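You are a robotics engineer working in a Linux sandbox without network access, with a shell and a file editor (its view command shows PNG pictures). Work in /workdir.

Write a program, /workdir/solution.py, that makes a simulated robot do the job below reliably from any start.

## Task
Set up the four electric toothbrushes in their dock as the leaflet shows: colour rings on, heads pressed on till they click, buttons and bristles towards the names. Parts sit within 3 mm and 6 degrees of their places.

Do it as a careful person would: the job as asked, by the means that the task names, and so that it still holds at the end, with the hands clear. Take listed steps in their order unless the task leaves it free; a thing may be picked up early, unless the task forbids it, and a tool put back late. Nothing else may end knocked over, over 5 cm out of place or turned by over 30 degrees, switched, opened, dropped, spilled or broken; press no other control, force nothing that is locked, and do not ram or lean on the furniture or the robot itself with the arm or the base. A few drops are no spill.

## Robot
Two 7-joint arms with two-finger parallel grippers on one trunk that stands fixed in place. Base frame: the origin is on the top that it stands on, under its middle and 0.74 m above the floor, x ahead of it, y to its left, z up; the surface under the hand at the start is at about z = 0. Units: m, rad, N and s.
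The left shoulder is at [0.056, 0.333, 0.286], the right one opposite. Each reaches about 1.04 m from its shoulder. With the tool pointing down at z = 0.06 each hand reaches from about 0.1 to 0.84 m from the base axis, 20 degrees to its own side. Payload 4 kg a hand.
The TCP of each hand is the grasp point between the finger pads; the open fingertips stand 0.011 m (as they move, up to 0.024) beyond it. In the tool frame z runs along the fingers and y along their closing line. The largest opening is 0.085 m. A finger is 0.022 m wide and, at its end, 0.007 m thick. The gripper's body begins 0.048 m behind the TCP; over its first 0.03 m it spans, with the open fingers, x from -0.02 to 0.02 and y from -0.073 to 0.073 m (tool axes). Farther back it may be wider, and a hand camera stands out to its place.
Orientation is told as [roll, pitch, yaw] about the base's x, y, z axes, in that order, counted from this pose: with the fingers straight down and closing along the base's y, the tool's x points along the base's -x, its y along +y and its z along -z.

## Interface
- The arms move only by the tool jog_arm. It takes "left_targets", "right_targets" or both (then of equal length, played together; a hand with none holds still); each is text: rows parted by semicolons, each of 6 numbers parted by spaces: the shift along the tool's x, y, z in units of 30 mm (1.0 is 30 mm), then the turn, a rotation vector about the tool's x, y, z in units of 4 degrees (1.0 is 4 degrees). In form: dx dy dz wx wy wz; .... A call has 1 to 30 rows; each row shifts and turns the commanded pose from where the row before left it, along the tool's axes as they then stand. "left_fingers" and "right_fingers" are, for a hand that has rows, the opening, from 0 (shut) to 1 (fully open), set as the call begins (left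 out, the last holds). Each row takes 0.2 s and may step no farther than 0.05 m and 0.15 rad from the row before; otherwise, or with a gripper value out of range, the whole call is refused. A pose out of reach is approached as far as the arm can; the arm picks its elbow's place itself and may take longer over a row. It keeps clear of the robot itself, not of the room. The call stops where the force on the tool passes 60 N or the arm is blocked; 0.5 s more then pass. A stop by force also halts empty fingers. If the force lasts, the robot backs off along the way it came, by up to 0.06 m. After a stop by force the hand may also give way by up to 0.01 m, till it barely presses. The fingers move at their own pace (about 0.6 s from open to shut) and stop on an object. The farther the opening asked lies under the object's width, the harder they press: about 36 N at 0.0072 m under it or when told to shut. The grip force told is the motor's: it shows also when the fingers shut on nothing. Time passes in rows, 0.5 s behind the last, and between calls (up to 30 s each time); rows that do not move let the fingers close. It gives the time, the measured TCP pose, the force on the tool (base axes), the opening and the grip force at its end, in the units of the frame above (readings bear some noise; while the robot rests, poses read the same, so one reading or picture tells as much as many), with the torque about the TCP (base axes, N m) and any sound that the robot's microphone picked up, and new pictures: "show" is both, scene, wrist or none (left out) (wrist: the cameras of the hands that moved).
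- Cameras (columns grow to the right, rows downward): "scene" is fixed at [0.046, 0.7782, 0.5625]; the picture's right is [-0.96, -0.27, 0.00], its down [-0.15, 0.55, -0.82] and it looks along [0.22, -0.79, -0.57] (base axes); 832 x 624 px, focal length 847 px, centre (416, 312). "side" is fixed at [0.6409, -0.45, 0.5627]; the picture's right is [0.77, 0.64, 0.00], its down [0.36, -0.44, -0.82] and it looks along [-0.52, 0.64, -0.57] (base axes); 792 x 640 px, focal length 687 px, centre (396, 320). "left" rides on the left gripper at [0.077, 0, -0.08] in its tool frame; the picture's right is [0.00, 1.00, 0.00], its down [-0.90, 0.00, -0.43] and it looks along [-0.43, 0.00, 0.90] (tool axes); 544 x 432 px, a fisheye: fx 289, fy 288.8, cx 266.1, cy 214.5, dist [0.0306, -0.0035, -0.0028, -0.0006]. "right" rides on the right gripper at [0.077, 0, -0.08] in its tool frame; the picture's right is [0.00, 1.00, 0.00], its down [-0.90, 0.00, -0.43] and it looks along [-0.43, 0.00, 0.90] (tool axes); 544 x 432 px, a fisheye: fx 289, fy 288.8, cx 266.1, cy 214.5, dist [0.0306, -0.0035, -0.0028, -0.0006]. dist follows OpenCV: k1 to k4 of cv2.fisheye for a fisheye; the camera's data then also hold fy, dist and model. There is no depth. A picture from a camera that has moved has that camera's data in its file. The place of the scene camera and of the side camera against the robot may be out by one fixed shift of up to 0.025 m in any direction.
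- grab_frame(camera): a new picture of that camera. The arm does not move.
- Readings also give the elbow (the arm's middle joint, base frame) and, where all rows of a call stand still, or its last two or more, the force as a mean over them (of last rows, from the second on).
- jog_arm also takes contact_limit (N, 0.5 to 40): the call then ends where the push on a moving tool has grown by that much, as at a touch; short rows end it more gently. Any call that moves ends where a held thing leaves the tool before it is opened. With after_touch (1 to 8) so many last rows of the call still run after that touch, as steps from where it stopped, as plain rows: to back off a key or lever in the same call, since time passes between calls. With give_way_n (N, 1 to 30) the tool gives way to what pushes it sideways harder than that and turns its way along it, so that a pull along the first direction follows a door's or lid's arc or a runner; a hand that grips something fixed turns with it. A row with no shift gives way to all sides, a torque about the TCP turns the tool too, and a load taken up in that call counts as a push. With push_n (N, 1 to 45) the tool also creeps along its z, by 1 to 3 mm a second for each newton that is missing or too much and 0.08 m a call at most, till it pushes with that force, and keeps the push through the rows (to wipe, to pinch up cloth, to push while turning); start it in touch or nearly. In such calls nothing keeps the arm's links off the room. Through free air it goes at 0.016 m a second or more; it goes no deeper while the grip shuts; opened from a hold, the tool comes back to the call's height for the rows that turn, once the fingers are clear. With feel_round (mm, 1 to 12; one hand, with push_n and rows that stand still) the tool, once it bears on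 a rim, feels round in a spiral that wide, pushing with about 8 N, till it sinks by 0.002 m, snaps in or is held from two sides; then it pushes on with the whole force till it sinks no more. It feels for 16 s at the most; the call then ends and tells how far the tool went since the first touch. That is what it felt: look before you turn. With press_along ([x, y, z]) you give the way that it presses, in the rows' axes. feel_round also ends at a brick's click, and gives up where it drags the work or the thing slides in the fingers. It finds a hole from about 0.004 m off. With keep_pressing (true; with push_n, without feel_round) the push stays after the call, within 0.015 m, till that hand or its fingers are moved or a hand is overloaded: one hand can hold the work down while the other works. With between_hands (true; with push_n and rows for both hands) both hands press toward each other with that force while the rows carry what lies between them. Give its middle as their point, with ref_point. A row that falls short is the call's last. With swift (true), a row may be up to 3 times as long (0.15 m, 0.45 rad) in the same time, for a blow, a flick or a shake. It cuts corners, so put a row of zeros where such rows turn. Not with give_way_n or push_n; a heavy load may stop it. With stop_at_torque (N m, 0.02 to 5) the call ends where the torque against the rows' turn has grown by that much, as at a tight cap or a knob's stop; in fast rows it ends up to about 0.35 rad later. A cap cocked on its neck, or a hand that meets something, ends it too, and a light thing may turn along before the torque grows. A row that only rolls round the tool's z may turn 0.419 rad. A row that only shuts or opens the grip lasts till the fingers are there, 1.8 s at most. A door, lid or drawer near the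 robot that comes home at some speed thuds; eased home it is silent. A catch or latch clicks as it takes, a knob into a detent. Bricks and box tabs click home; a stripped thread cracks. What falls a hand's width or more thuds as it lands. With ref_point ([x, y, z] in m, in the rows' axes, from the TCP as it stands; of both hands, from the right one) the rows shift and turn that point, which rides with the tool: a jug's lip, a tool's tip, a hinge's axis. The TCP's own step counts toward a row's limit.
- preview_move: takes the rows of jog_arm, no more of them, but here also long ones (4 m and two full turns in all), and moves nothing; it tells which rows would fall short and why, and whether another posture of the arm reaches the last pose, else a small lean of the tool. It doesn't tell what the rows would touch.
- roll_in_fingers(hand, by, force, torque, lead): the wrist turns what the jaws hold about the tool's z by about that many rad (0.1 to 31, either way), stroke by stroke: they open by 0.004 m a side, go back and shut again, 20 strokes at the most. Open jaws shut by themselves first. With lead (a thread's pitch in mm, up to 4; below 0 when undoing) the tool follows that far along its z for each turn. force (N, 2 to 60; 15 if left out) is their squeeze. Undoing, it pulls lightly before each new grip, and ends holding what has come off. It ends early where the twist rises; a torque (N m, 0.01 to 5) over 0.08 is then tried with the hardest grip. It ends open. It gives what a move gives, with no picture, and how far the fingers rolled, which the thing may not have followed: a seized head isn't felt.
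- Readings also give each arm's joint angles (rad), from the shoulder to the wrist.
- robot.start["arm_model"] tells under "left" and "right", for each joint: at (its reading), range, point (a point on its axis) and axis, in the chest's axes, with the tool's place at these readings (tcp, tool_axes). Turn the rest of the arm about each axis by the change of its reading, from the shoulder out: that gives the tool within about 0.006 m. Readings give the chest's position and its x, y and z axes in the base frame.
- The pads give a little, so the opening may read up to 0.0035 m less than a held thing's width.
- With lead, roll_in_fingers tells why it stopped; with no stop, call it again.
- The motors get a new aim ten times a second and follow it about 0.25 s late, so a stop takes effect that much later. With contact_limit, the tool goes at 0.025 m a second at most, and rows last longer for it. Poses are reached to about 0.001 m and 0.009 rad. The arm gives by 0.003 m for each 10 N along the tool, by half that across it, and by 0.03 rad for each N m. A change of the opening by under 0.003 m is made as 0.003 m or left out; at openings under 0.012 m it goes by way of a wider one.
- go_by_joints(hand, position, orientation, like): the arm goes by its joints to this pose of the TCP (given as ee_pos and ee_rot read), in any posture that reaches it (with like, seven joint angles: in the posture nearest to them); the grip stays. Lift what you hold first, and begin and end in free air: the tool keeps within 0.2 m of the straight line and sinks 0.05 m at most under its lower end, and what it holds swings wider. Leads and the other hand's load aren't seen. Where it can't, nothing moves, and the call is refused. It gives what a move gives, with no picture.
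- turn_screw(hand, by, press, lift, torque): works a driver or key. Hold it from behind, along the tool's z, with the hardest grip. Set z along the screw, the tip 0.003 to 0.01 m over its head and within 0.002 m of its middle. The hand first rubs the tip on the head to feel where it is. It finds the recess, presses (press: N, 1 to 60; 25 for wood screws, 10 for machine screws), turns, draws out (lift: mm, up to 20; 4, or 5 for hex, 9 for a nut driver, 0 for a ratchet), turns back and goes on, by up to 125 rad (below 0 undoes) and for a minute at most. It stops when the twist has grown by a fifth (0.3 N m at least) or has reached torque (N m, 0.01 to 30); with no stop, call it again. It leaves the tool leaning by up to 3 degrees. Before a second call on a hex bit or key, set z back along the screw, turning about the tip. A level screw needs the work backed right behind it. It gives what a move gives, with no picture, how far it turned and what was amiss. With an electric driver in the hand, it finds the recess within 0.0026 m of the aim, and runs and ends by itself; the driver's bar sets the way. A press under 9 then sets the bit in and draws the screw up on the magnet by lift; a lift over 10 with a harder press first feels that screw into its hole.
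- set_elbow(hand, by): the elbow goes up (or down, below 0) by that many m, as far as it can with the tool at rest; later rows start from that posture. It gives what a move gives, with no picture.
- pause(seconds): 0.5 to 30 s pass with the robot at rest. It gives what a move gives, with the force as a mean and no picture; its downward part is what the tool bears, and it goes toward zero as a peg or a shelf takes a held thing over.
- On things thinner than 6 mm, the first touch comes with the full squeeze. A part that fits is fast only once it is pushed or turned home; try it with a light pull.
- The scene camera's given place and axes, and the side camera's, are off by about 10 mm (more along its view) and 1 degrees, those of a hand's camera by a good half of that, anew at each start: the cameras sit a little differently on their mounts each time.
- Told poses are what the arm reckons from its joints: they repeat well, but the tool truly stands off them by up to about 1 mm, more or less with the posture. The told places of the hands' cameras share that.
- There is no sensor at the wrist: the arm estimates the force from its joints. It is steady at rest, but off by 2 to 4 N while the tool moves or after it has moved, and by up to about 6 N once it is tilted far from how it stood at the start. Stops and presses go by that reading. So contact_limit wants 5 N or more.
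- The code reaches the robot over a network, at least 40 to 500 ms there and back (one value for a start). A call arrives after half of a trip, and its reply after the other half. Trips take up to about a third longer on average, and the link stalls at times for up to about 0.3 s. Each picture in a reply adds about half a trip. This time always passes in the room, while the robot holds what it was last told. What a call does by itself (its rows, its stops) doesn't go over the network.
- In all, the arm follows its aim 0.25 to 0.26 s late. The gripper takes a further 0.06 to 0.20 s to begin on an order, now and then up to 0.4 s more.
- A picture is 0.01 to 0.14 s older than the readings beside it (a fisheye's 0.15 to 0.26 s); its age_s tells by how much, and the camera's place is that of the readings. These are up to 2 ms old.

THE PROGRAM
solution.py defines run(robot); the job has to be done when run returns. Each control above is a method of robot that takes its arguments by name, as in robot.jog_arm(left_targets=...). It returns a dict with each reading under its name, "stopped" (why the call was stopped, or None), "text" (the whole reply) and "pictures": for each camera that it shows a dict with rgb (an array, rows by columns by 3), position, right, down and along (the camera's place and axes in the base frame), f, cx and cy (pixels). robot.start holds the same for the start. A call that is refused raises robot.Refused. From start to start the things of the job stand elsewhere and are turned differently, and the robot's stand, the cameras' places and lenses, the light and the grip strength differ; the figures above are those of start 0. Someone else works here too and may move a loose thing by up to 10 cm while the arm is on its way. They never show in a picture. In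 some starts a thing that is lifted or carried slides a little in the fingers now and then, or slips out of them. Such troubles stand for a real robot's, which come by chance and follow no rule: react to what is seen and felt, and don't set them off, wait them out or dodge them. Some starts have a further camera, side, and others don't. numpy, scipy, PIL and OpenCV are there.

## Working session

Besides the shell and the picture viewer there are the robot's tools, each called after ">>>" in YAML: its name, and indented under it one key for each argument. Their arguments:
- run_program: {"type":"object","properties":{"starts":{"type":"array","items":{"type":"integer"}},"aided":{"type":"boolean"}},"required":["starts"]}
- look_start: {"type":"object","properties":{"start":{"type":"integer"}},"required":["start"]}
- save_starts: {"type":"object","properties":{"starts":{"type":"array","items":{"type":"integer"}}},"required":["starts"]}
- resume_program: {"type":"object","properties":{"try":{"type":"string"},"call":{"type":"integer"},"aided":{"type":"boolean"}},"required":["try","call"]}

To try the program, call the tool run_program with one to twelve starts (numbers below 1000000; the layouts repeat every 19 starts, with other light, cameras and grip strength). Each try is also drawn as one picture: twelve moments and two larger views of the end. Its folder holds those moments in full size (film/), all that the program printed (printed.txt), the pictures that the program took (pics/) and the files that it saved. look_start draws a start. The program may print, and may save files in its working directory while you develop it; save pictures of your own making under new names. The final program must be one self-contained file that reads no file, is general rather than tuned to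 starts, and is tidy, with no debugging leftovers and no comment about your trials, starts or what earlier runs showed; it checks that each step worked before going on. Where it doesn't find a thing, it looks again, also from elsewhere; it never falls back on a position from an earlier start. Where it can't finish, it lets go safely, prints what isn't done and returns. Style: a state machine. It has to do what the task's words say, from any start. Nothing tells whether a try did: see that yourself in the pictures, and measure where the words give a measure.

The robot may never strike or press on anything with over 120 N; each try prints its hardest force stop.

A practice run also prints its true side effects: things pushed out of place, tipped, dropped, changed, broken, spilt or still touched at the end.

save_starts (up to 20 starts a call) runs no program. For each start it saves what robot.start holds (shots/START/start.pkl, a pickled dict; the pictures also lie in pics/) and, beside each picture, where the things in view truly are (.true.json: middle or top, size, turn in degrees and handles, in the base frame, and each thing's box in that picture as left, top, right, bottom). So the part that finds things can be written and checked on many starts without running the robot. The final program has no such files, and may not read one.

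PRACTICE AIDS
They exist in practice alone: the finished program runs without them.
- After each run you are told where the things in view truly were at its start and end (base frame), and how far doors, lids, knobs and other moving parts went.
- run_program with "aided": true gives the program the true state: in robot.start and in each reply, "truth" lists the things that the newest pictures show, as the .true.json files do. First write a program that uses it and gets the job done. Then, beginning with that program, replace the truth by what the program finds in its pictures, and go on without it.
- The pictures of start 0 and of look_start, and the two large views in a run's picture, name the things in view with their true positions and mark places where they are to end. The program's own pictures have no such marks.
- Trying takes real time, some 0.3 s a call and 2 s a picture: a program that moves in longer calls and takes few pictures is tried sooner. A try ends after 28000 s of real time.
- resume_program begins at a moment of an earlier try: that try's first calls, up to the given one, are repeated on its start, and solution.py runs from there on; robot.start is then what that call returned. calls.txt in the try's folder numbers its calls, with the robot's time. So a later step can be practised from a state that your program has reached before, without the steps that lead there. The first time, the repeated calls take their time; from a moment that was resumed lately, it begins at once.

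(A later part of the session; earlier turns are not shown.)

```bash
cd /workdir; cat src/h_scene.py
```

```text
# ---------------------------------------------------------------- the scene

def camera_mast():
    mast = Space()
    mast.add_capsule((0, 0, 0.09), (-0.17, 0, 0.8), 0.018)
    mast.add_capsule((0, 0, 0.01), (0, 0, 0.02), 0.045)
    mast.add_box((-0.0175, 0, 0.075), np.eye(3), (0.0925, 0.03, 0.025))
    return mast


class Scene:
    """What is known of the table and the things on it."""

    def __init__(self, hands):
        self.hands = hands
        self.parts = [kind(slot) for kind in (Handle, Ring, Head) for slot in range(4)]
        self.held = None
        self.setbacks = 0
        self.dock = self.holder = self.table = None
        self.screens = camera_mast()
        self.room = Space()
        self.room.add_box((0.6, 0, 0), np.eye(3), (0.45, 1, 0.27))
        self.room.add_box((0.9, 0, 0), np.eye(3), (0.33, 1, 0.55))

    # ---- solid things

    def slabs(self, lowered=0.004):
        """The dock and the holder, a little lower than they are, so that the fingertips may come down to them."""
        space = Space()
        if self.dock:
            space.add_box(*self.dock, (*DOCK_HALF, DOCK_TOP - lowered))
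            space.add_box(*self.holder, (*HOLDER_HALF, HOLDER_TOP - lowered))
            space.add_box(*compose(self.dock, (SOCKETS.mean(0), np.eye(3))), (0.105, 0.016, RIM_TOP - DOCK_TOP))
            for peg in compose(self.holder, (PEGS, np.eye(3)))[0]:
                space.add_capsule(peg, peg + 0.014 * UP, 0.003)
        return space

    def others(self, *but):
        """The parts that stand about, but for the given ones."""
        return Space(*(part.solid(part.pose) for part in self.parts if not part.lost and part not in (self.held, *but)))

    def cover(self, *but):
        """The parts, held or not, that may hide the given ones."""
        return Space(*(part.solid(part.pose) for part in self.parts if not part.lost and part not in but))

    def obstacles(self, hand, *but, resting=True):
        """All that the hand has to keep clear of, with the other arm at rest or as it stands.

        A lost part may have fallen into its seat. The hands do not go round behind the mast.
        """
        space = Space(self.screens, self.room, self.slabs(), self.others(*but))
        space.add_box((-0.6, 0, 0), np.eye(3), (0.45, 0.15, 1.5))
        for part in self.parts:
            if part.lost and self.dock:
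                seat = compose(self.dock, (SOCKETS[part.slot] + (part.seat + max(part.perches)) * UP, np.eye(3)))
                space = Space(space, part.solid(seat))
        other, = (each for each in self.hands if each is not hand)
        for start, end, radius in other.chain.links(other.rest if resting and not other.resting else other.joints):
            space.add_capsule(start, end, radius + 0.02 * (start[2] > 0.1))
        return space

    def columns(self):
        space = Space(self.screens)
        for hand in self.hands:
            space.add_capsule(*hand.chain.links(hand.rest)[0])
        return space

    # ---- taking in pictures

    def take(self, hand):
        """The hand's newest picture, with a note of what stood in its way."""
        view = hand.view
        view.arms = Space()
        for each in self.hands:
            for link in each.chain.links(each.joints)[:4 if each is hand else 6]:
                view.arms.add_capsule(*link)
        view.screen(Space(view.arms, self.screens))
        return view

    def chart(self, views):
        """Finds the furniture, and how the cameras sit on the hands; tells whether all was found."""
        for hand in self.hands:
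            sight_fingers([view for view in views if view.hand is hand])
        dock = find_dock(views, None, calibrating=True)
        leaflet, holder = find_leaflet(views, None), find_holder(views, None)
        if not (dock and leaflet and holder):
            return False
        self.dock, self.holder = dock, holder
        slope = np.array([0, LEAFLET_DEPTH, LEAFLET_TOP])
        tilt = turn((math.atan2(LEAFLET_TOP, LEAFLET_DEPTH), 0, 0))
        self.screens = camera_mast()
        self.screens.add_box(*compose(leaflet, (slope / 2 - 0.004 * tilt[:, 2], tilt)),
                             (LEAFLET_HALF, length(slope) / 2, 0.004))
        self.screens.add_box(*compose(leaflet, (-0.1 * FRONT, np.eye(3))), (LEAFLET_HALF, 0.1, 0.004))
        for view in views:
            view.screen(Space(view.arms, self.screens))
        self._chart_room(views, leaflet)
        return True

    def _chart_room(self, views, leaflet):
        """Notes the table, the wall behind it, and whatever else covers much of it, which is taken to be tall."""
        share, count = top_view(views, "table", 0.0)
        bare = largest_patch((share * count > 0.8) & (share > 0.3))
        way, far = find_wall(bare, leaflet)
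        across, behind, _ = np.moveaxis((CELLS - leaflet[0]) @ leaflet[1], -1, 0)
        tall = ~bare & (CELLS @ way > far - 0.35) & (Space(self.columns(), self.slabs()).distance(CELLS) > 0.06)
        tall &= (np.abs(across) > LEAFLET_HALF + 0.12) | (behind > 0.3)
        tall = cv2.morphologyEx(tall.astype(np.uint8), cv2.MORPH_OPEN, disc(0.035)) > 0
        gap = ndimage.distance_transform_edt(~tall) * CELL - 0.025
        reach = np.min([length(CELLS - hand.chain.foot) for hand in self.hands], 0)
        self.table = hull_of(bare) & (CELLS @ way < far - 0.02) & ~tall & (reach < 0.8)
        self.room = Space()
        self.room.fields = [lambda points: far - 0.01 - points @ way,
                            lambda points: np.maximum(gap[cell_of(points)], points[:, 2] - 0.55)]

    def spots(self, views):
        """The places on the table, the dock and the holder where something may stand."""
        share, count = top_view(views, "table", 0.0)
        odd = cv2.dilate(((share < 0.55) & (count > 0)).astype(np.uint8), disc(0.005)) > 0
        spots = CELLS[odd & self.table]
        spots = spots[np.minimum(self.columns().distance(spots), self.columns().distance(spots + 0.08 * UP)) > 0.01]
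        for pose, half, top in ((self.dock, DOCK_HALF, DOCK_TOP), (self.holder, HOLDER_HALF, HOLDER_TOP)):
            spots[(np.abs((spots - pose[0]) @ pose[1])[:, :2] < half).all(1), 2] = top
        return spots

    def locate(self, part, views, spots):
        """Looks for a lost part in the seats made for it, on the table, on the dock and on the holder.

        Tells how sure the find is, from 0 to 1.
        """
        last, found = part.pose, []
        for odds, seen, places, stances in self._haunts(part, views, spots):
            found += [(odds * sureness, pose) for sureness, pose in self._candidates(part, seen, places, stances)]
            sureness, pose = max(found, key=lambda candidate: candidate[0], default=(0, None))
            if sureness > 0.45:
                break
        if sureness > 0.12:
            part.settle(pose)
            part.views = views[-3:]
        else:
            part.pose, part.lost = last, True
        return sureness

    def _haunts(self, part, views, spots):
        """Where and how the part may be, the likeliest first: odds, the pictures as they count there, places, stances."""
        last, handle = part.pose, self.parts[part.slot]
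        seen = [view.past(self.cover(part, handle)) for view in views]
        if isinstance(part, Head):
            pegs = compose(self.holder, (PEGS, np.eye(3)))[0]
            yield 1, seen, pegs, [(0, self.holder[1] @ about_z(half_turn)) for half_turn in (0, math.pi)]
        if last and part is handle:
            sockets = compose(self.dock, (SOCKETS, np.eye(3)))[0]
            yield 1, seen, sockets, [(0, self.dock[1])]
            yield 0.9, seen, sockets, [(0.001 * UP, turn(0.18 * axis) @ self.dock[1]) for axis in circle(12)]
        elif last and not handle.lost:
            top, axes = compose(handle.pose, (part.seat * UP, np.eye(3)))
            yield 1, seen, top[None], [(perch * axes[:, 2], axes @ about_z(roll))
                                       for perch in part.perches for roll in part.rolls]
        dots = Space()
        for dot in compose(self.dock, (DOTS, np.eye(3)))[0]:
            dots.add_capsule(dot, dot + 0.001 * UP, 0.005)
        for odds, level, cover in ((1, spots[:, 2] == 0, self.slabs(0.001)), (0.5, spots[:, 2] > 0, dots)):
            seen = [view.past(Space(self.cover(part), cover)) for view in views]
            yield odds * part.steadiness, seen, spots[level], part.standing()
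            if last:
                points = spots[level] + part.radius * UP
                like = sum(view.likeness(points, part.probes[0][0]) * view.sees(points) for view in seen)
                yield odds, seen, spots[level][np.argsort(-like)[:min(500, (like > 0.4).sum())]], part.lying()

    def _candidates(self, part, views, spots, stances):
        """The likeliest poses of the part on the spots, each with how sure it is (0 to 1)."""
        def score(positions, axes):
            total, shown = part.resemblance(views, positions, axes)
            return total / (shown + 0.15 * len(views) + 0.1)

        trust = 0.6 ** sum(length((spots - place)[:, :2]) < 0.03 for place in part.doubted) * np.ones(len(spots))
        scores = trust * np.array([score(spots + offset, axes) for offset, axes in stances])
        nearby = grid(*[np.arange(-2, 3) * CELL / 4] * 2, [0.0])
        found = []
        while len(found) < 3 and scores.max(initial=0) > 0.08:
            stance, spot = np.unravel_index(scores.argmax(), scores.shape)
            offset, axes = stances[stance]
            finer = score(spots[spot] + offset + nearby, axes)
            part.settle((spots[spot] + offset + nearby[finer > 0.95 * finer.max()].mean(0), axes))
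            fit = self.fit(part, views, 0.006)
            found.append((trust[spot] * finer.max() * fit.support, fit.pose))
            scores[:, length(spots - spots[spot]) < 0.025] = 0
        return found

    def fit(self, part, views, doubt):
        """The part's pose where it rests, as the pictures' edges tell it; a lying part may lean on something."""
        roll = 1e-4 if isinstance(part, Handle) else max(part.yaw_doubt, 1e-4)
        if part.upright:
            rise = 0.003 if isinstance(part, Head) and part.pose[0][2] > SHOULDER else 0.0005
            lean = 0.003 if part.plumb else 0.05
            frame, spread = np.eye(3), (doubt, doubt, rise, lean, lean, roll)
        else:
            rise = doubt if len(views) > 1 else 0.001
            frame, spread = frame_along(part.pose[1][:, 2]), (doubt, rise, doubt, 20 * rise, 20 * doubt, roll)
        nearest = min(length(view.place - part.middle) for view in views)
        return Fit(part.outline, part.pose, views, spread, np.clip(250 * doubt / nearest, 2, 10), self.cover(part),
                   frame, part.middle)

    def measure(self, part, view, doubt=0.006, stays=False):
        """Refines the part's pose, or with stays only its turn; tells whether the picture bore the part out.

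        The answer is None where the picture shows too little of it to tell.
        """
        fit = self.fit(part, [view], doubt)
        if fit.support < 0.35 or fit.count < 20:
            return False if fit.shown > 40 else None
        if not part.upright:
            part.views = part.views[-3:] + [view]
            fit = self.fit(part, part.views, doubt)
        if not stays:
            part.pose = fit.pose
        if isinstance(part, Handle) and part.upright:
            part.read_front(view, fit.pose[0], self.cover(part))
        elif isinstance(part, Head):
            part.yaw_doubt = max(fit.doubt[5], 0.06)
        return True

    def measure_dock(self, view):
        """Refines the dock's pose on one picture, or finds it anew; the answer is like that of measure."""
        fit = Fit(dock_outline, self.dock, [view], (0.004, 0.004, 0.0003, 0.001, 0.001, 0.02), 5, self.cover())
        dock = fit.pose if fit.support > 0.4 and fit.count > 30 else find_dock([view], self.cover())
        self.dock = dock or self.dock
        return True if dock else False if fit.shown > 70 else None

    def follow_slabs(self, views):
        """Finds the dock and the holder anew if the pictures show that they are not where they were."""
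        if self._gone(dock_outline, self.dock, views):
            self.dock = find_dock(views, self.cover()) or self.dock
        if self._gone(holder_outline, self.holder, views):
            self.holder = find_holder(views, self.cover()) or self.holder

    def _gone(self, outline, pose, views):
        fit = Fit(outline, pose, views, FLAT, 3, self.cover())
        return fit.support < 0.35 and fit.shown > 30

    def observe(self, view):
        """Marks the parts as lost that the picture should show but does not; tells whether all are there."""
        missing = [part for part in self.parts if not part.lost and part is not self.held and self._absent(part, view)]
        for part in missing:
            part.lost = True
        return not missing

    def _absent(self, part, view):
        """Whether the part's place is in plain view without its colours; glare may bleach those, so edges count too."""
        if length(part.pose[0] - view.place) > 0.45:
            return False
        cover = self.cover(part, self.parts[part.slot]) if self.seated(part) else self.cover(part)
        positions = part.pose[0] + grid([-0.003, 0, 0.003], [-0.003, 0, 0.003], [0])
        total, shown = part.resemblance([view], positions, part.pose[1], cover, alone=False)
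        if shown.min() < 0.7 or (total / shown).max() > 0.12:
            return False
        return isinstance(part, Ring) or self.fit(part, [view], 0.006).support < 0.5

    # ---- goals

    def whim(self, shape):
        """Random costs that grow with the setbacks since the last progress, so that no failed plan is kept to."""
        return min(self.setbacks, 3) * RANDOM.uniform(size=shape)

    def goal(self, part):
        """Where the part belongs: rings and heads go by their handle as it stands."""
        socket = compose(self.dock, (SOCKETS[part.slot], np.eye(3)))
        if not part.seat:
            return socket
        handle = self.parts[part.slot].pose
        top = handle[0] + part.seat * handle[1][:, 2]
        return np.append(top[:2], socket[0][2] + part.seat), socket[1]

    def seated(self, part):
        if part.lost or not part.plumb:
            return False
        miss = part.pose[0] - self.goal(part)[0]
        return length(miss[:2]) < 0.009 and abs(miss[2]) < part.snug

    def twist(self, part):
        return abs(wrap(yaw_of(part.pose[1]) - yaw_of(self.dock[1]))) if part.twists.any() else 0.0

    def done(self, part):
        if not self.seated(part):
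            return False
        if isinstance(part, Handle):
            square = not part.worth_a_look and part.yaw_doubt < 1 and self.twist(part) < math.radians(3.5)
            return square or self.seated(self.parts[4 + part.slot])
        return isinstance(part, Ring) or part.home

    def free_spot(self):
        """A clear place on the table, handy for both arms."""
        spots = CELLS[self.table][::5]
        clear = Space(self.columns(), self.room, self.slabs(), self.others()).distance(spots + 0.05 * UP)
        cost = length(spots - WORKPLACE) - 5 * np.minimum(clear, 0.12) + 0.03 * self.whim(len(spots))
        return spots[cost.argmin()], np.eye(3)

    def blind(self, tools, target, *but):
        """Whether the camera of a hand at each of the tool poses fails to see the target."""
        eyes, axes = compose(tools, (CAMERA_PLACE, CAMERA_AXES))
        across, down, ahead = np.moveaxis(apply(inverse(axes), target - eyes), -1, 0)
        hidden = Space(self.columns(), self.others(*but)).hides(target, eyes.reshape(-1, 3)).reshape(down.shape)
        return hidden | (np.abs(down + 0.1 * ahead) > 0.7 * ahead) | (np.abs(across) > ahead)


# ---------------------------------------------------------------- planning

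class Station:
    """Tool poses at which a hand is to work: for each its cost, its rise, and the posture at the top of that."""

    def __init__(self, hand, poses, wanted, foot, space, spheres):
        self.cost, self.rise = np.full(wanted.shape, np.inf), np.zeros(wanted.shape)
        self.top = np.zeros(wanted.shape + (7,))
        for rise, extra in ((max(CRUISE - foot, LEAST_RISE), 0), (LEAST_RISE, 2)):
            open_ = wanted & np.isinf(self.cost)
            if open_.any() and not (extra and rise == self.rise.max()):
                cost, self.top[open_] = hand.chain.stations(poses[0][open_], poses[1][open_], rise, space, spheres)
                self.cost[open_], self.rise[open_] = cost + extra, rise


class Transfer:
    """The best way for a hand to take a part and bring it to its place, or to set it aside on the table.

    The part is to end at its stance in the goal's frame, once that is turned by one of the allowed twists.
    """

    def __init__(self, scene, hand, part, aside):
        self.hand, self.part, self.origin, self.lying = hand, part, part.pose, not part.upright
        self.opening = max(part.opening, 0.032 * self.lying)
        self.aside, self.goal, self.stance = False, scene.goal(part), (np.zeros(3), np.eye(3))
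        self.twists = np.zeros(len(YAWS)) if self.lying or part.yaw_doubt > 1 else part.twists
        spheres = hand_spheres(self.opening)
        grips, cost = part.grips()
        tools = compose(part.pose, grips)
        pick = Station(hand, tools, np.isfinite(cost), part.pose[0][2], scene.obstacles(hand, part), spheres)
        cost = cost + pick.cost + 2 * scene.blind(raised(tools, 0.05), part.middle, part)
        cost += scene.whim(cost.shape)
        if aside:
            self.set_aside(scene)
        else:
            handle, steps = scene.parts[part.slot], np.arange(len(YAWS))
            cost = cost[:, None] + self.twists[steps - steps[:, None]][..., None]
            tools = compose(self.goal, grips)
            place = Station(hand, tools, np.isfinite(cost).any(0), self.goal[0][2], scene.obstacles(hand, part, handle),
                            spheres)
            cost = (cost + place.cost + 2 * scene.blind(raised(tools, 0.03), self.goal[0], part, handle)).min(1)
        best = np.unravel_index(cost.argmin(), cost.shape)
        self.cost = cost[best] + hand.resting
        self.grip = grips[0][best], grips[1][best]
        self.top, self.rise = pick.top[best], pick.rise[best]

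    def set_aside(self, scene):
        """The part is to stand or lie on a free spot of the table as it did where it was taken."""
        self.aside, self.goal, self.twists = True, scene.free_spot(), np.zeros(len(YAWS))
        if self.lying:
            axes = self.origin[1]
            lowest = min(min(a[2], b[2]) - radius for a, b, radius in self.part.capsules((np.zeros(3), axes)))
            self.stance = -self.part.hold * 0.75 * axes[:, 2] * (1, 1, 0) - lowest * UP, axes

    def end(self, twist):
        """The part's pose at the goal."""
        return compose((self.goal[0], self.goal[1] @ about_z(twist)), self.stance)


class Vantage:
    """The best posture for a hand's camera to see a point from; merit rates the eye's places from 0 to 1."""

    def __init__(self, scene, hand, target, merit, cover):
        self.hand = hand
        yaw, away, height, pitch = grid(YAWS, (0.11, 0.17, 0.23, 0.38), (0.33, 0.38, 0.46), (-0.3, 0, 0.3)).T
        axes = tool_axes(yaw, pitch)
        eyes = target * (1, 1, 0) - away[:, None] * about_z(yaw)[..., 0] + height[:, None] * UP
        cost, postures = hand.chain.stations(eyes - axes @ CAMERA_PLACE, axes, 0.0, scene.obstacles(hand),
                                             hand_spheres(OPEN))
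        askew = length(unit(target - eyes) - axes @ CAMERA_AXES[:, 2])
        cost += 8 * height + 4 * (away > 0.3) + 2 * (eyes[:, 0] < 0.05) + 6 * askew ** 2 - 7 * merit(eyes)
        cost += 8 * Space(cover, scene.columns()).hides(target, eyes)
        cost += 0.1 * np.abs(postures - hand.joints).sum(1) + hand.resting + 0.5 * scene.whim(cost.shape)
        self.cost, self.posture = cost.min(), postures[cost.argmin()]


class Tamping:
    """The best way for a hand to push on the top of a head with its shut fingers."""

    def __init__(self, scene, hand, head):
        self.hand, self.part = hand, head
        yaw, pitch = grid(YAWS, STEEP_PITCHES[:5] / 1.5).T
        axes = tool_axes(yaw, pitch)
        grips = HEAD_LENGTH * UP - FINGERTIP * axes[..., 2], axes
        station = Station(hand, compose(scene.goal(head), grips), np.full(len(yaw), True), CRUISE,
                          scene.obstacles(hand, head), hand_spheres(0))
        cost = station.cost + 8 * np.abs(pitch) + hand.resting + scene.whim(pitch.shape)
        best = cost.argmin()
        self.cost, self.top, self.grip = cost[best], station.top[best], (grips[0][best], axes[best])
```

```bash
cd /workdir; cat src/i_job.py
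```

```text
# ---------------------------------------------------------------- the job

State = Enum("State", "SURVEY CHOOSE SEARCH INSPECT GRASP CARRY INSERT PRESS RELEASE TAMP VERIFY RECOVER FINISH END")

MOST_TROUBLES, MOST_TRIES, MOST_LOOKS = 60, 20, 10
TOUCH, HARDEST_PUSH = 7, 48
AIMS = 0.002 * np.array([[0, 0, 0], [1, 0, 0], [-1, 0, 0], [0, 1, 0], [0, -1, 0], [2, 0, 0], [-2, 0, 0], [0, 0, 0]])


def cheapest(plans):
    return min(plans, key=lambda plan: plan.cost)


class Job:
    """The state machine. Each state is the method of that name, which returns the next state.

    SURVEY -> CHOOSE -> GRASP -> CARRY -> INSERT (-> PRESS) -> RELEASE -> CHOOSE ... -> VERIFY -> FINISH.
    CHOOSE also sends for SEARCH (a part is missing), INSPECT (a handle's front is not known) and TAMP (a head has
    not clicked). Trouble in any state leads to RECOVER.
    """

    def __init__(self, robot):
        self.hands = [Hand(robot, side) for side in ("left", "right")]
        self.scene = Scene(self.hands)
        self.hand = self.hands[0]
        self.part = self.plan = None
        self.grip = self.first_grip = None
        self.twist = self.first_width = 0.0
        self.views = []
        self.surveys = self.troubles = 0

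    def run(self):
        state = State.SURVEY
        while state is not State.END:
            try:
                state = self.step(state)
            except Trouble as trouble:
                print(f"Trouble in {state.name}: {trouble}")
                self.troubles += 1
                self.scene.setbacks += 1
                state = State.RECOVER if self.troubles < MOST_TROUBLES else State.FINISH

    def step(self, state):
        return getattr(self, state.name.lower())()

    # ---- moves and looks that the states share

    def go(self, hand, posture):
        """Takes a hand to a posture, with the other arm out of the way."""
        for other in self.hands:
            if other is not hand and not other.resting:
                self.move(other, other.rest)
        self.move(hand, posture)

    def move(self, hand, posture):
        self.hand = hand
        spheres = hand_spheres(hand.opening)
        if self.scene.held:
            spheres = np.concatenate([spheres, self.part.spheres(self.grip)])
        hand.travel(posture, self.scene.obstacles(hand, resting=False), spheres)

    def see(self, pose=None):
        """A new picture from the working hand, after it has gone to the pose."""
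        if pose is None:
            self.hand.look()
        else:
            self.hand.glide(pose, look=True)
        view = self.scene.take(self.hand)
        if self.scene.held:
            self.check_held(view)
        return view

    def see_from_best(self, target, merit, *but):
        """A picture of the target from a place of merit that has not been tried since the last progress, if any."""
        tried = np.array([view.place for view in self.views] + [-UP])

        def fresh_merit(eyes):
            return merit(eyes) - 0.7 * np.exp(-length(eyes[:, None] - tried).min(1) / 0.06)

        vantage = cheapest(Vantage(self.scene, hand, target, fresh_merit, self.scene.cover(*but)) for hand in self.hands)
        if math.isinf(vantage.cost):
            return None
        self.go(vantage.hand, vantage.posture)
        self.hand.open_wide()
        self.views.append(self.see())
        return self.views[-1]

    def all_there(self, view):
        """Tells whether the picture shows the parts where they were; if not, older pictures no longer count."""
        if self.scene.observe(view):
            return True
        self.views = [view]
        return False

    def holding(self):
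        return self.hand.opening > 0.004

    def check_held(self, view):
        """Makes sure that the part is still in the fingers, and measures how far it has slid or swung in them."""
        part = self.part
        if not self.holding():
            raise Trouble(f"the {part.name} has left the fingers")
        position, axes = compose(view.tool, self.first_grip)
        pads = view.tool[0] + (FINGERTIP - part.bite) * view.tool[1][:, 2]
        ahead = unit(np.cross(view.tool[1][:, 1], axes[:, 2]))
        frame = np.stack([ahead, np.cross(axes[:, 2], ahead), axes[:, 2]], -1)
        sags, play = part.looseness(self.first_width - self.hand.opening)
        spread = (0.001 if self.plan.lying else 0.0003, 0.001, 0.002, *(np.array(play) / 2 + 1e-4))
        sags = np.outer(sags, axes[:, 2])
        if self.plan.lying:
            sags = np.vstack([sags, 0.004 * axes @ self.plan.origin[1][2]])
        swings = [times * angle * axis for angle, axis in zip(play[:2], frame.T) if angle > 0.02
                  for times in (1, -1, 2, -2)]
        best = 0
        for sag in sags:
            for swing in [0 * UP] + swings:
                pose = pads + turn(swing) @ (position - sag - pads), turn(swing) @ axes
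                fit = Fit(part.outline, pose, [view], spread, 3, None, frame, pads)
                score = fit.strength * (fit.support > 0.3) / (1 + 20 * length(sag - sags[0]) + 2 * length(swing))
                if score > best:
                    best, self.grip = score, compose(undo(view.tool), fit.pose)
        part.pose = compose(view.tool, self.grip)

    # ---- states: finding things

    def survey(self):
        """Looks round with both hands from high up, and finds all things in those pictures."""
        if self.surveys == 4:
            return State.FINISH
        shift = (0, 0.15, -0.1, 0.08)[self.surveys]
        self.surveys += 1
        views = []
        for hand in self.hands:
            if hand.pose[0][2] < 0.305:
                hand.glide(raised(hand.pose, 0.31 - hand.pose[0][2]))
            hand.open_wide()
        for hand in sorted(self.hands, key=lambda hand: hand.inward * hand.pose[0][1]):
            side = math.copysign(2.0, hand.joints[6] * hand.chain.signs[6])
            for swing, lean, spins in ((0.3, -0.3, (side, 0, -side)), (1.0, -0.15, (-side, 0, side))):
                for spin in spins:
                    swing_, lean_ = (swing + abs(shift)) * hand.inward, lean + shift
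                    posture = hand.chain.signs * (swing_, lean_, 0, 1.62, 0, 1.32 - lean_, spin)
                    if np.abs(posture - hand.joints)[:6].max() < 0.3:
                        views.append(self.see(hand.chain.forward(posture)[:2]))
                    else:
                        self.go(hand, posture)
                        views.append(self.see())
        if self.scene.dock:
            self.scene.follow_slabs(views)
        elif not self.scene.chart(views):
            print("The dock, the holder or the leaflet was not found; looking again.")
            return State.SURVEY
        spots = self.scene.spots(views)
        for part in self.scene.parts:
            if part.lost:
                self.scene.locate(part, views, spots)
        for handle in self.scene.parts[:4]:
            for view in views:
                if not handle.lost:
                    self.scene.measure(handle, view, 0.003, stays=True)
        return State.CHOOSE

    def search(self):
        """Looks for a missing part, nearest first to where it was last seen, till an aimed look bears out a find."""
        scene, part = self.scene, self.part
        part.tries += 1
        last, leeway = (WORKPLACE, 0.5) if part.pose is None else (part.pose[0] * (1, 1, 0), 0.25)
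        promise = scene.table * np.exp(-length(CELLS - last) / leeway)
        suspect = None if part.pose is None else part.middle
        aims = []
        for _ in range(MOST_LOOKS):
            aims.append(CELLS.reshape(-1, 3)[promise.argmax()] + 0.04 * UP if suspect is None else suspect)
            promise *= 1 - 0.8 * np.exp(-length(CELLS - aims[-1] * (1, 1, 0)) / 0.1)
            part.lost, suspect = True, None
            view = self.see_from_best(aims[-1], lambda eyes: 0)
            if view is None:
                continue
            promise *= 1 - 0.8 * view.past(scene.cover()).sees(CELLS) * ramp(0.55 - length(CELLS - view.place), 0.2)
            self.all_there(view)
            scene.follow_slabs(self.views)
            sureness = scene.locate(part, self.views, scene.spots(self.views))
            if not part.lost and length(aims - part.middle).min() > 0.03:
                suspect = part.middle
            elif sureness > 0.35:
                break
        if not part.lost:
            return State.CHOOSE
        part.doubted.clear()
        self.views.clear()
        return State.SURVEY

    def inspect(self):
        """Looks at a handle from where its front is likeliest to be, and measures all handles in that picture."""
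        scene, handle = self.scene, self.part
        odds = (YAWS == 0) if handle.yaw_doubt < 1 else np.exp(handle.votes / 10)
        fronts = apply(handle.pose[1] @ about_z(YAWS), FRONT)
        target = handle.pose[0] + 0.07 * UP

        def merit(eyes):
            facing = np.maximum(unit(eyes - target) @ fronts.T - 0.1, 0) @ odds / length(eyes - target)
            return facing / facing.max()

        handle.looks += 1
        view = self.see_from_best(target, merit, handle)
        if view is None:
            return State.CHOOSE
        self.all_there(view)
        if scene.seated(handle):
            scene.measure_dock(view)
        for each in scene.parts[:4]:
            if not each.lost:
                scene.measure(each, view, stays=True)
        return State.CHOOSE

    # ---- states: doing the work

    def choose(self):
        """Decides on the next step: all handles first, then all rings, then all heads."""
        scene = self.scene
        stages = [[part for part in scene.parts[i:i + 4] if not scene.done(part)] for i in (0, 4, 8)]
        todo = next((stage for stage in stages if stage), None)
        if todo is None:
            return State.VERIFY
        for self.part in scene.parts:
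            if self.part.lost:
                return State.SEARCH if self.part.tries < MOST_TRIES else State.FINISH
        todo = [part for part in todo if not scene.seated(part)] or todo
        todo = [part for part in todo if part.tries < MOST_TRIES]
        for self.part in todo:
            if isinstance(self.part, Head) and self.part.pressed and scene.seated(self.part):
                return State.TAMP
            if self.part.worth_a_look:
                return State.INSPECT
        plans = []
        for part, aside in [(part, False) for part in todo] + [(part, True) for part in todo]:
            if plans and cheapest(plans).cost < (math.inf if aside else 6.5):
                break
            plans += [Transfer(scene, hand, part, aside) for hand in self.hands]
        if not plans:
            return State.FINISH
        if math.isinf(cheapest(plans).cost):
            todo[0].doubt()
            return State.CHOOSE
        self.plan = cheapest(plans)
        self.part = self.plan.part
        return State.GRASP

    def grasp(self):
        """Comes down on the part, looking on the way, takes it and lifts it."""
        scene, plan, part, hand = self.scene, self.plan, self.part, self.plan.hand
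        part.tries += 1
        self.go(hand, plan.top)
        hand.fingers(plan.opening)

        def sighted(view, doubt):
            if not self.all_there(view):
                raise Trouble("something is not where it was")
            measured = scene.measure(part, view, doubt)
            if length(part.pose[0] - plan.origin[0]) > 0.015:
                raise Trouble(f"the {part.name} is not where it was")
            return measured

        from_afar = sighted(self.see(), 0.01)
        pose = compose(part.pose, plan.grip)
        if not hand.can_reach(pose):
            raise Trouble(f"the {part.name} is out of reach")
        lead = max(max(a[2], b[2]) + radius for a, b, radius in part.capsules(part.pose)) + 0.042 - pose[0][2]
        from_near = sighted(self.see(raised(pose, lead)), 0.004)
        if not (from_afar if from_near is None else from_near):
            part.doubt()
            raise Trouble(f"the {part.name} is not plain to see")
        pose = compose(part.pose, plan.grip)
        hand.glide(raised(pose, lead))
        if hand.glide(pose, step=0.005, touch=TOUCH + 2):
            raise Trouble(f"the hand met something on its way down to the {part.name}")
        sighted(self.see(), 0.002)
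        hand.glide(compose(part.pose, plan.grip), step=0.005)
        hand.fingers(0)
        if not -0.004 < hand.opening - part.width < 0.006:
            part.doubt()
            raise Trouble(f"the fingers missed the {part.name}")
        self.grip = self.first_grip = compose(undo(hand.pose), part.pose)
        self.first_width = hand.opening
        scene.held = part
        part.gripped()
        way_out = part.pose[1][:, 2] if part.upright else UP
        hand.glide((hand.aim[0] + 0.025 * way_out, hand.aim[1]), step=0.008)
        self.see(raised(hand.aim, plan.rise - 0.025))
        return State.CARRY

    def carry(self):
        """Takes the held part to above its goal."""
        scene, plan, part, hand = self.scene, self.plan, self.part, self.hand
        handle = scene.parts[part.slot]
        tools = compose(plan.end(YAWS), undo(self.grip))
        space = scene.obstacles(hand) if plan.aside else scene.obstacles(hand, handle)
        station = Station(hand, tools, np.isfinite(plan.twists), plan.goal[0][2], space, hand_spheres(plan.opening))
        cost = station.cost + plan.twists + 2 * scene.blind(raised(tools, 0.03), plan.goal[0], handle)
        cost += 0.1 * np.abs(station.top - hand.joints).sum(1) + scene.whim(cost.shape)
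        if math.isinf(cost.min()):
            raise Trouble(f"the {part.name} cannot be put down as it is held")
        self.twist = YAWS[cost.argmin()]
        self.go(hand, station.top[cost.argmin()])
        return State.INSERT

    def seat_pose(self, view):
        """The tool's pose with the held part at its goal, as the picture tells it."""
        scene, plan, part = self.scene, self.plan, self.part
        self.all_there(view)
        if not plan.aside:
            handle = scene.parts[part.slot]
            if part is handle:
                seen = scene.measure_dock(view)
            else:
                seen = scene.seated(handle) and scene.measure(handle, view, 0.004)
                handle.lost |= seen is False
            if seen is False or length(scene.goal(part)[0] - plan.goal[0]) > 0.015:
                raise Trouble(f"the place for the {part.name} is not where it was")
            plan.goal = scene.goal(part)
        return compose(plan.end(self.twist), undo(self.grip))

    def insert(self):
        """Lowers the held part till it touches; if that is too high up, it is lifted and aimed anew.

        A head that lay on the table is only slipped over its shaft, to be taken again squarely.
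        """
        plan, part, hand = self.plan, self.part, self.hand
        pose = self.seat_pose(self.see())
        if not hand.can_reach(pose):
            raise Trouble(f"the place for the {part.name} is out of reach")
        head = isinstance(part, Head) and not plan.aside
        above, snug = part.entry + 0.012, 0.015 if plan.aside else part.snug
        across = pose[1][:, 1]
        for offset in AIMS @ [np.cross(across, UP), across, UP]:
            pose = self.seat_pose(self.see(raised(pose, above)))
            shifted = pose[0] + offset, pose[1]
            hand.glide(raised(shifted, above - 0.004), step=0.005)
            if head and plan.lying:
                arrived = not hand.glide(raised(shifted, 0.013), step=0.0025, touch=TOUCH)
            else:
                arrived = hand.glide(raised(shifted, -0.012), step=0.0025, touch=TOUCH)
            gap = hand.pose[0][2] - pose[0][2]
            if arrived and gap < snug and self.holding():
                return State.PRESS if head and not plan.lying else State.RELEASE
            hand.glide(raised(hand.aim, above - gap), step=0.01)
        raise Trouble(f"the {part.name} does not go in")

    def press(self):
        """Pushes the head down its shaft until it clicks, or slides in the fingers."""
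        hand, head = self.hand, self.part
        foot = compose(hand.pose, self.grip)[0][2]
        head.pressed = True
        head.home = hand.push_home(hand.pose[0][2] - foot + self.plan.goal[0][2] - 0.003, HARDEST_PUSH)
        return State.RELEASE

    def release(self):
        """Lets go, draws back, and checks that the part stands where it was put."""
        scene, plan, part, hand = self.scene, self.plan, self.part, self.hand
        position, axes = plan.end(self.twist)
        held = compose(hand.pose, self.grip)
        if not plan.lying:
            axes = about_z(yaw_of(held[1]))
        if isinstance(part, Head) and not part.home:
            position = position + np.clip(held[0][2] - position[2], 0.005, 0.015) * UP
        hand.fingers(plan.opening)
        scene.held = None
        part.released((position, axes))
        part.lost = plan.aside or plan.lying
        scene.setbacks *= plan.aside
        self.views.clear()
        hand.glide(raised(hand.aim, 0.02), step=0.01)
        self.all_there(self.see(raised(hand.aim, LEAST_RISE - 0.02)))
        return State.CHOOSE

    def tamp(self):
        """Presses a head home that has not clicked, with the shut fingers on its top."""
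        scene, head = self.scene, self.part
        head.tries += 1
        plan = cheapest(Tamping(scene, hand, head) for hand in self.hands)
        if math.isinf(plan.cost):
            raise Trouble(f"the {head.name} is out of reach")
        hand = plan.hand
        self.go(hand, plan.top)
        view = self.see()
        if not self.all_there(view):
            raise Trouble("something is not where it was")
        scene.measure(scene.parts[head.slot], view, 0.003)
        pose = compose(scene.goal(head), plan.grip)
        hand.fingers(0)
        hand.glide(raised(pose, 0.03))
        if not hand.glide(raised(pose, -0.005), step=0.0025, touch=TOUCH):
            head.lost = True
            raise Trouble(f"the {head.name} was not felt")
        head.home = hand.push_home(pose[0][2] - 0.005, HARDEST_PUSH) or hand.pose[0][2] - pose[0][2] < 0.002
        hand.glide(raised(pose, 0.06))
        return State.CHOOSE

    def verify(self):
        """Looks at the finished dock from its front."""
        scene = self.scene
        target, front = scene.dock[0] + 0.14 * UP, scene.dock[1] @ FRONT
        view = self.see_from_best(target, lambda eyes: unit((eyes - target) * (1, 1, 0)) @ front, *scene.parts)
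        if view is None:
            return State.FINISH
        for handle in scene.parts[:4]:
            handle.lost = scene.measure(handle, view, 0.003, stays=True) is False
        self.all_there(view)
        return State.CHOOSE if any(part.lost for part in scene.parts) else State.FINISH

    # ---- states: when things go wrong, and the end

    def recover(self):
        """Takes stock of the fingers, rises clear, and sets aside a part that is still held."""
        scene, part, hand = self.scene, self.part, self.hand
        hand.wait()
        self.views.clear()
        if scene.held and not self.holding():
            below = compose(hand.pose, self.grip)[0] * (1, 1, 0), np.eye(3)
            over_seat = length((below[0] - scene.goal(part)[0])[:2]) < 0.02
            part.pose, part.lost, scene.held = scene.goal(part) if over_seat else below, True, None
        if not scene.held and part and hand.opening < part.opening - 0.004:
            hand.fingers(part.opening)
        lowest = compose(hand.pose, self.grip)[0][2] if scene.held else hand.pose[0][2] - FINGERTIP
        if lowest < CRUISE + 0.06:
            hand.glide(raised(hand.pose, np.clip(CRUISE - lowest, 0.06, LEAST_RISE + 0.03)), step=0.015)
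        if not scene.held:
            return State.CHOOSE if scene.dock else State.SURVEY
        self.plan.set_aside(scene)
        return State.CARRY

    def finish(self):
        """Sets down what is still held, puts the arms to rest, and tells what is not done."""
        scene, hand = self.scene, self.hand
        try:
            if scene.held:
                hand.glide(raised(hand.pose, -compose(hand.pose, self.grip)[0][2]), step=0.005, touch=TOUCH)
                hand.fingers(self.plan.opening)
                scene.held, self.part.lost = None, True
                hand.glide(raised(hand.aim, LEAST_RISE))
            self.go(hand, hand.rest)
        except Trouble as trouble:
            print(f"The arms are not at rest: {trouble}")
        undone = [part.name for part in scene.parts if not scene.done(part)]
        print("Not done: " + ", ".join(undone) if undone else "All four toothbrushes are set up.")
        return State.END


def run(robot):
    Job(robot).run()
```

```bash
cd /workdir; cat tmp/x4.py; echo ------; cat tmp/x5.py; echo -----; cat dev/data.py; cat dev/harness.py; cat tmp/ed.py; cat tmp/sum.sh tmp/lg.sh; ls runs | tail -60
```

```text
"""collect INSERT views of rings and heads"""
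from old import *
import drive,pickle
for run in sys.argv[1:]:
    H,V=load(run); out=[]
    for j,v in enumerate(V[:-1]):
        i=v.st['held']
        if i is None or v.st['state']!='INSERT' or V[j+1].st['held']!=i and V[j+1].st['state']!='RELEASE': continue
        st=dict(v.st,grip=V[j+1].st['grip']); out.append(dict(run=run[2:3]+'_'+run[-2:],n=v.n,i=i,w=v.opening,st=st,truth=v.truth,mount=v.hand.mount,side=v.hand.side,pic=withrgb(v.reply)['pictures'][v.hand.side]))
    pickle.dump(out,open(f'ins_{run}.pkl','wb'))
------
from old import *
import drive,pickle,glob
np.set_printoptions(precision=1,suppress=True,linewidth=200)
R={}
def both(eye): return np.concatenate([dock_outline(eye),dock_body_outline(eye)])
for f in sorted(glob.glob('ins_*.pkl')):
    for d in pickle.load(open(f,'rb')):
        if d['i']<4: continue
        h=FH(d['side']); h.opening=d['w']; h.mount=d['mount']; h.table_tint=TABLE_TINT; v=View(d['pic'],h); v.st=d['st']; sc=scene_at({'a':h},v); p=sc.held; ha=sc.parts[p.slot]
        if length((p.pose[0]-ha.pose[0])[:2])>0.02 or not p.upright: continue
        r=drive.tpose(p,d['truth']); r2=drive.tpose(ha,d['truth'])
        if not r or not r2: continue
        e_part=(r[1]-r[0]['centre'])[:2]; true=np.array(r2[0]['centre'][:2]); res={}; last=ha.pose
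        def note(name,pos): res[name]=length(pos[:2]-true-e_part)*1000; res[name+'abs']=length(pos[:2]-true)*1000
        f0=sc.fit(ha,[v],0.004); note('now',f0.pose[0] if f0.support>0.35 and f0.count>=20 else last[0])
        note('olddock',compose(sc.dock,(SOCKETS[p.slot],np.eye(3)))[0])
        for nm,outl in(('dock',dock_outline),('both',both)):
            fd=Fit(outl,sc.dock,[v],(0.004,0.004,0.0003,0.001,0.001,0.02),5,sc.cover()); s=compose(fd.pose,(SOCKETS[p.slot],np.eye(3)))[0]; note(nm,s); res[nm+'sup']=100*(1-fd.support); res[nm+'n']=-fd.count
            for sp in(0.0007,0.00015):
                f1=Fit(handle_outline,(s,last[1]),[v],(sp,sp,0.0003,0.002,0.002,1e-4),2.5,sc.cover(ha),np.eye(3),s); note(nm+f'+h{sp}',f1.pose[0]+0.15*f1.pose[1][:,2])
        near=p.pose[0][2]<0.2
        for k_,x in res.items(): R.setdefault((k_,near),[]).append(x)
for k_,r in sorted(R.items(),key=lambda x:(x[0][1],'abs' in x[0][0])): print(k_,len(r),np.percentile(r,[50,90,97,100]))
-----
import pickle,glob,os,sys,cv2,numpy as np
import k
from lay import truth as shot_truth
class FakeRobot:
    class Refused(Exception): pass
def entries(run):
    out=[]
    with open(f'/workdir/runs/{run}/tap.pkl','rb') as f:
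        while True:
            try: out.append(pickle.load(f))
            except Exception: break
    files=sorted(glob.glob(f'/workdir/runs/{run}/pics/*.png')); by={}
    for f in files: by.setdefault(os.path.basename(f)[4:-4],[]).append(f)
    for n,name,kw,o in out:
        if isinstance(o,dict):
            for c,p in o.get('pictures',{}).items():
                p['file']=by[c].pop(0) if by.get(c) else None
    return out
def withrgb(o):
    o=dict(o); o['pictures']={c:dict(p,rgb=cv2.imread(p['file'])[:,:,::-1].copy()) for c,p in o.get('pictures',{}).items() if c in('left','right')}; return o
def views(run,upto=10**9):
    E=entries(run); r=FakeRobot(); r.start=withrgb(E[0][3]); H={s:k.Hand(r,s) for s in('left','right')}; V=[]
    for n,name,kw,o in E[1:]:
        if n>upto: break
        if not isinstance(o,dict) or 'left_ee_pos' not in o: continue
        o=withrgb(o)
        for h in H.values(): h.note(o)
        for s,h in H.items():
            if s in o['pictures']:
                v=h.view; v.n=n; v.reply=o; v.robot=[l for g in H.values() for l in g.chain.links(g.joints)[:4 if g is h else 6]]; V.append(v)
    return H,V
def layout(run): return int(run.split('start')[1])%19
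SURVEYS=sorted([os.path.basename(d) for d in glob.glob('/workdir/runs/00[78]_*')],key=layout)
def pose_of(t,foot=0.0): return np.array([*t['centre'][:2],foot]),k.about_z(np.radians(t['yaw']))
def overlay(view,edges_list=(),box=None,z=3,pts=()):
    if box is None:
        px=np.concatenate([e.pixels for e in edges_list]+[np.zeros((0,2))]+list(pts)); 
        if not len(px): px=view.centre[None]
        lo=np.maximum(px.min(0)-12,0).astype(int); hi=np.minimum(px.max(0)+12,view.size).astype(int); box=(*lo,*hi)
    x0,y0,x1,y1=box; im=cv2.resize(view.rgb[y0:y1,x0:x1,::-1],None,fx=z,fy=z,interpolation=cv2.INTER_CUBIC)
    def dot(p,c): cv2.circle(im,tuple((((p-[x0,y0])+0.5)*z*16-8).astype(int).tolist()),16,c,-1,cv2.LINE_AA,4)
    for e in edges_list:
        for p,o,f in zip(e.pixels,e.offset,e.found): dot(p,(0,255,0) if f and abs(o)<0.8 else (0,0,255))
    for P in pts:
        for p in P: dot(p,(255,255,0))
    return im
def robot_space(v):
    sp=k.Space()
    for l in v.robot: sp.add_capsule(*l)
    sp.add_capsule([0,0,0.09],[-0.17,0,0.8],0.018); sp.add_capsule([0,0,0.01],[0,0,0.02],0.045); sp.add_box([-0.0175,0,0.075],np.eye(3),[0.0925,0.03,0.025])
    return sp
def err(p,p0,sym=360):
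    if p is None: return 'NONE'
    a=(np.degrees(k.yaw_of(p[1])-k.yaw_of(p0[1]))+sym/2)%sym-sym/2
    return f'({(p[0][0]-p0[0][0])*1000:.1f},{(p[0][1]-p0[0][1])*1000:.1f},{a:.1f})'
def snaps(run):
    out={}
    with open(f'/workdir/runs/{run}/snap.pkl','rb') as f:
        while True:
            try: n,st=pickle.load(f); out[n]=st
            except Exception: break
    return out
def load(run,upto=10**9):
    """Views with .st (program state before the picture) and .truth."""
    H,V=views(run,upto); S=snaps(run); V=[v for v in V if v.n in S]
    for v in V:
        v.st=S[v.n]; v.truth=v.reply.get('truth'); v.arms=k.Space()
        for l in v.robot: v.arms.add_capsule(*l)
        v.screen(k.Space(v.arms,k.camera_mast()))
    for s,h in H.items():
        m=V[-1].st['mount'][s]
        if isinstance(m,tuple): h.mount=m
    if not isinstance(m,tuple): recal(H,[v for v in V if v.st['state']=='SURVEY'][:12])
    for v in V: v.screen(k.Space(v.arms,k.camera_mast()))
    return H,V
def scene_at(H,v):
    sc=k.Scene(list(H.values())); st=v.st; sc.dock,sc.holder=st['dock'],st['holder']
    for p,d in zip(sc.parts,st['parts']): p.__dict__.update({a:(b.copy() if isinstance(b,np.ndarray) else b) for a,b in d.items() if a not in('probes','telltale','views')})
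    if st['held'] is not None:
        sc.held=sc.parts[st['held']]; sc.held.pose=k.compose(v.tool,st['grip'])
    return sc
def true_pose(v,name):
    for t in v.truth:
        if t['name']==name: return pose_of(t,t['foot_top_z'][0])

def recal(H,S):
    for h in H.values(): h.mount=np.zeros(3),np.eye(3); k.sight_fingers([v for v in S if v.hand is h])
    return k.find_dock(S,None,True)
def survey_views(run):
    H,V=views(run); V=V[:12] if len(V)<40 else V
    for v in V:
        v.arms=k.Space()
        for l in v.robot: v.arms.add_capsule(*l)
        v.screen(k.Space(v.arms,k.camera_mast()))
    return H,V
import pickle, time, copy
class Tap:
    """Logs calls and replies (dev only)."""
    def __init__(s,robot):
        s._r=robot; s.start=robot.start; s.Refused=robot.Refused; s.truth=robot.start.get('truth'); s._f=open('tap.pkl','wb'); s.n=0; s.spent={}
        s._put('start',{},robot.start)
    def _put(s,name,kw,o):
        if isinstance(o,dict):
            o=dict(o); o['pictures']={c:{k:v for k,v in p.items() if k!='rgb'} for c,p in o.get('pictures',{}).items()}
        pickle.dump((s.n,name,kw,o),s._f); s._f.flush()
    def __getattr__(s,name):
        def f(**kw):
            s.n+=1; t=time.time()
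            try: o=getattr(s._r,name)(**kw)
            except s._r.Refused as e: s._put(name,kw,str(e)); raise
            k=name+('+pic' if o.get('pictures') else ''); a=s.spent.setdefault(k,[0,0]); a[0]+=1; a[1]=round(a[1]+time.time()-t,1)
            if o.get('pictures') and 'truth' in o: s.truth=o['truth']
            s._put(name,kw,o); return o
        return f
def edit(p,*pairs):
    p='/workdir/'+p; s=open(p).read()
    for a,b in zip(pairs[::2],pairs[1::2]):
        assert s.count(a)==1,(p,a,s.count(a)); s=s.replace(a,b)
    open(p,'w').write(s)
def between(p,a,b,new):
    p='/workdir/'+p; s=open(p).read(); i=s.index(a); j=s.index(b,i) if b else len(s); open(p,'w').write(s[:i]+new+s[j:])
#!/bin/bash
# sum.sh RUN FROM TO : compact log
/workdir/tmp/lg.sh $1 ${2:-0} ${3:-9999} | W=400 awk '{ if ($2=="SEARCH" && $4!="TROUBLE") {o=$1" "$2" "$3; for(i=4;i<=NF;i++) if (index($i,$3)==1 || index($i,"LOST")) o=o" "$i; print o} else if ($2=="SURVEY"||$2=="INSPECT"||$2=="VERIFY") printf "%s %s %s; ",$1,$2,$3; else if ($2=="CHOOSE") {if (NF>3) printf "%s %s %s c%s p%s %s; ",$1,$3,$4,$6,$8,($12=="True"?"ASIDE":"")} else if ($4=="TROUBLE") print substr($0,1,90); else if ($2=="RELEASE") print "REL",$4; else if ($2=="INSERT") printf "gap %s; ",$5; else if ($2=="PRESS"||$2=="TAMP") printf "%s %s; ",$2,$5}'
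#!/bin/bash
# lg.sh RUN FROM TO [v]
awk -v a=$2 -v b=$3 '{match($0,/#[0-9]+/); n=substr($0,RSTART+1,RLENGTH-1)+0; if(n>=a&&n<=b)print}' /workdir/runs/$1/log.txt | if [ -z "$4" ]; then grep -v "^   #"; else cat; fi | sed 's/ \[[0-9]*s cpu[0-9.]*\]//' | cut -c1-${W:-150}
002_start0
003_start0
004_start9
005_start9
006_start9
007_start0
007_start13
007_start2
008_start20
008_start22
008_start23
008_start24
008_start25
008_start26
008_start27
008_start28
008_start29
008_start30
008_start31
008_start33
009_start9
010_start9
011_start9
012_start2
012_start9
013_start1
013_start2
013_start9
014_start40
014_start41
014_start42
014_start43
014_start44
014_start47
015_start44
015_start45
015_start46
015_start48
015_start49
015_start50
015_start51
015_start52
016_start45
016_start51
016_start53
016_start54
016_start55
016_start56
016_start60
016_start61
016_start62
016_start63
```

```bash
cd /workdir/tmp; export OPENBLAS_NUM_THREADS=1; cat old.py; time python x5.py
```

```text
import sys; sys.path[:0]=['/workdir/dev','/workdir/tmp']
from data import *; from k import *; from mont import mont; import lg
class FH:
    def __init__(s,side): s.side=side; s.mount=np.zeros(6); s.opening=0.085
def old(run):
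    L=lg.load(run); H={s:FH(s) for s in('left','right')}; V=[]
    for l in L:
        if l['cam'] not in H: V.append(None); continue
        h=H[l['cam']]; h.opening=l['read'].get(l['cam']+'_width',0.085); v=View(l,h); v.tag=l['tag']; v.truth=l['truth']; V.append(v)
    return H,V
def tr(v,name,near=None):
    c=[t for t in v.truth if name in t['name']]
    return min(c,key=lambda t:np.linalg.norm(np.array(t['centre'][:2])-near[:2])) if near is not None else c[0]
('now', np.False_) 188 [0.9 2.  3.4 4.5]
('olddock', np.False_) 188 [1.3 2.8 3.5 4.2]
('dock', np.False_) 188 [1.7 2.9 3.5 3.8]
('docksup', np.False_) 188 [33.1 43.3 46.8 52.5]
('dockn', np.False_) 188 [-108.5  -55.4  -30.   -17. ]
('dock+h0.0007', np.False_) 188 [0.9 2.  3.  3.7]
('dock+h0.00015', np.False_) 188 [1.3 2.6 3.2 4. ]
('both', np.False_) 188 [1.6 2.8 3.3 4. ]
('bothsup', np.False_) 188 [38.4 48.  51.2 57.7]
('bothn', np.False_) 188 [-131.   -70.1  -36.7  -21. ]
('both+h0.0007', np.False_) 188 [0.9 1.9 2.7 3.8]
('both+h0.00015', np.False_) 188 [1.3 2.5 3.  4.1]
('nowabs', np.False_) 188 [0.9 2.8 3.7 5.3]
('olddockabs', np.False_) 188 [1.2 2.3 3.6 3.8]
('dockabs', np.False_) 188 [1.5 2.5 3.4 4.2]
('dock+h0.0007abs', np.False_) 188 [0.9 1.9 2.8 4. ]
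('dock+h0.00015abs', np.False_) 188 [1.1 2.2 3.  3.9]
('bothabs', np.False_) 188 [1.4 2.5 3.4 4.2]
('both+h0.0007abs', np.False_) 188 [0.9 1.9 2.8 3.8]
('both+h0.00015abs', np.False_) 188 [1.1 2.2 3.  4. ]
('now', np.True_) 8 [1.  2.4 2.7 2.9]
('olddock', np.True_) 8 [1.5 2.2 2.5 2.7]
('dock', np.True_) 8 [1.6 2.7 3.1 3.2]
('docksup', np.True_) 8 [37.1 41.9 43.7 44.4]
('dockn', np.True_) 8 [-79.5 -28.4 -22.5 -20. ]
('dock+h0.0007', np.True_) 8 [1.  1.5 1.9 2.1]
('dock+h0.00015', np.True_) 8 [1.5 2.4 2.7 2.9]
('both', np.True_) 8 [1.6 2.8 3.  3.1]
('bothsup', np.True_) 8 [41.3 48.6 50.2 50.9]
('bothn', np.True_) 8 [-92.5 -38.3 -29.  -25. ]
('both+h0.0007', np.True_) 8 [1.1 1.4 1.9 2.1]
('both+h0.00015', np.True_) 8 [1.6 2.4 2.6 2.8]
('nowabs', np.True_) 8 [1.3 5.2 5.2 5.2]
('olddockabs', np.True_) 8 [1.4 2.  2.  2. ]
('dockabs', np.True_) 8 [2.1 3.3 3.6 3.7]
('dock+h0.0007abs', np.True_) 8 [1.3 3.2 3.8 4. ]
('dock+h0.00015abs', np.True_) 8 [1.8 3.  3.3 3.5]
('bothabs', np.True_) 8 [2.1 3.5 3.5 3.5]
('both+h0.0007abs', np.True_) 8 [1.3 3.2 3.6 3.8]
('both+h0.00015abs', np.True_) 8 [1.8 3.2 3.3 3.4]
real	0m24.039s
user	0m23.187s
sys	0m0.412s
```

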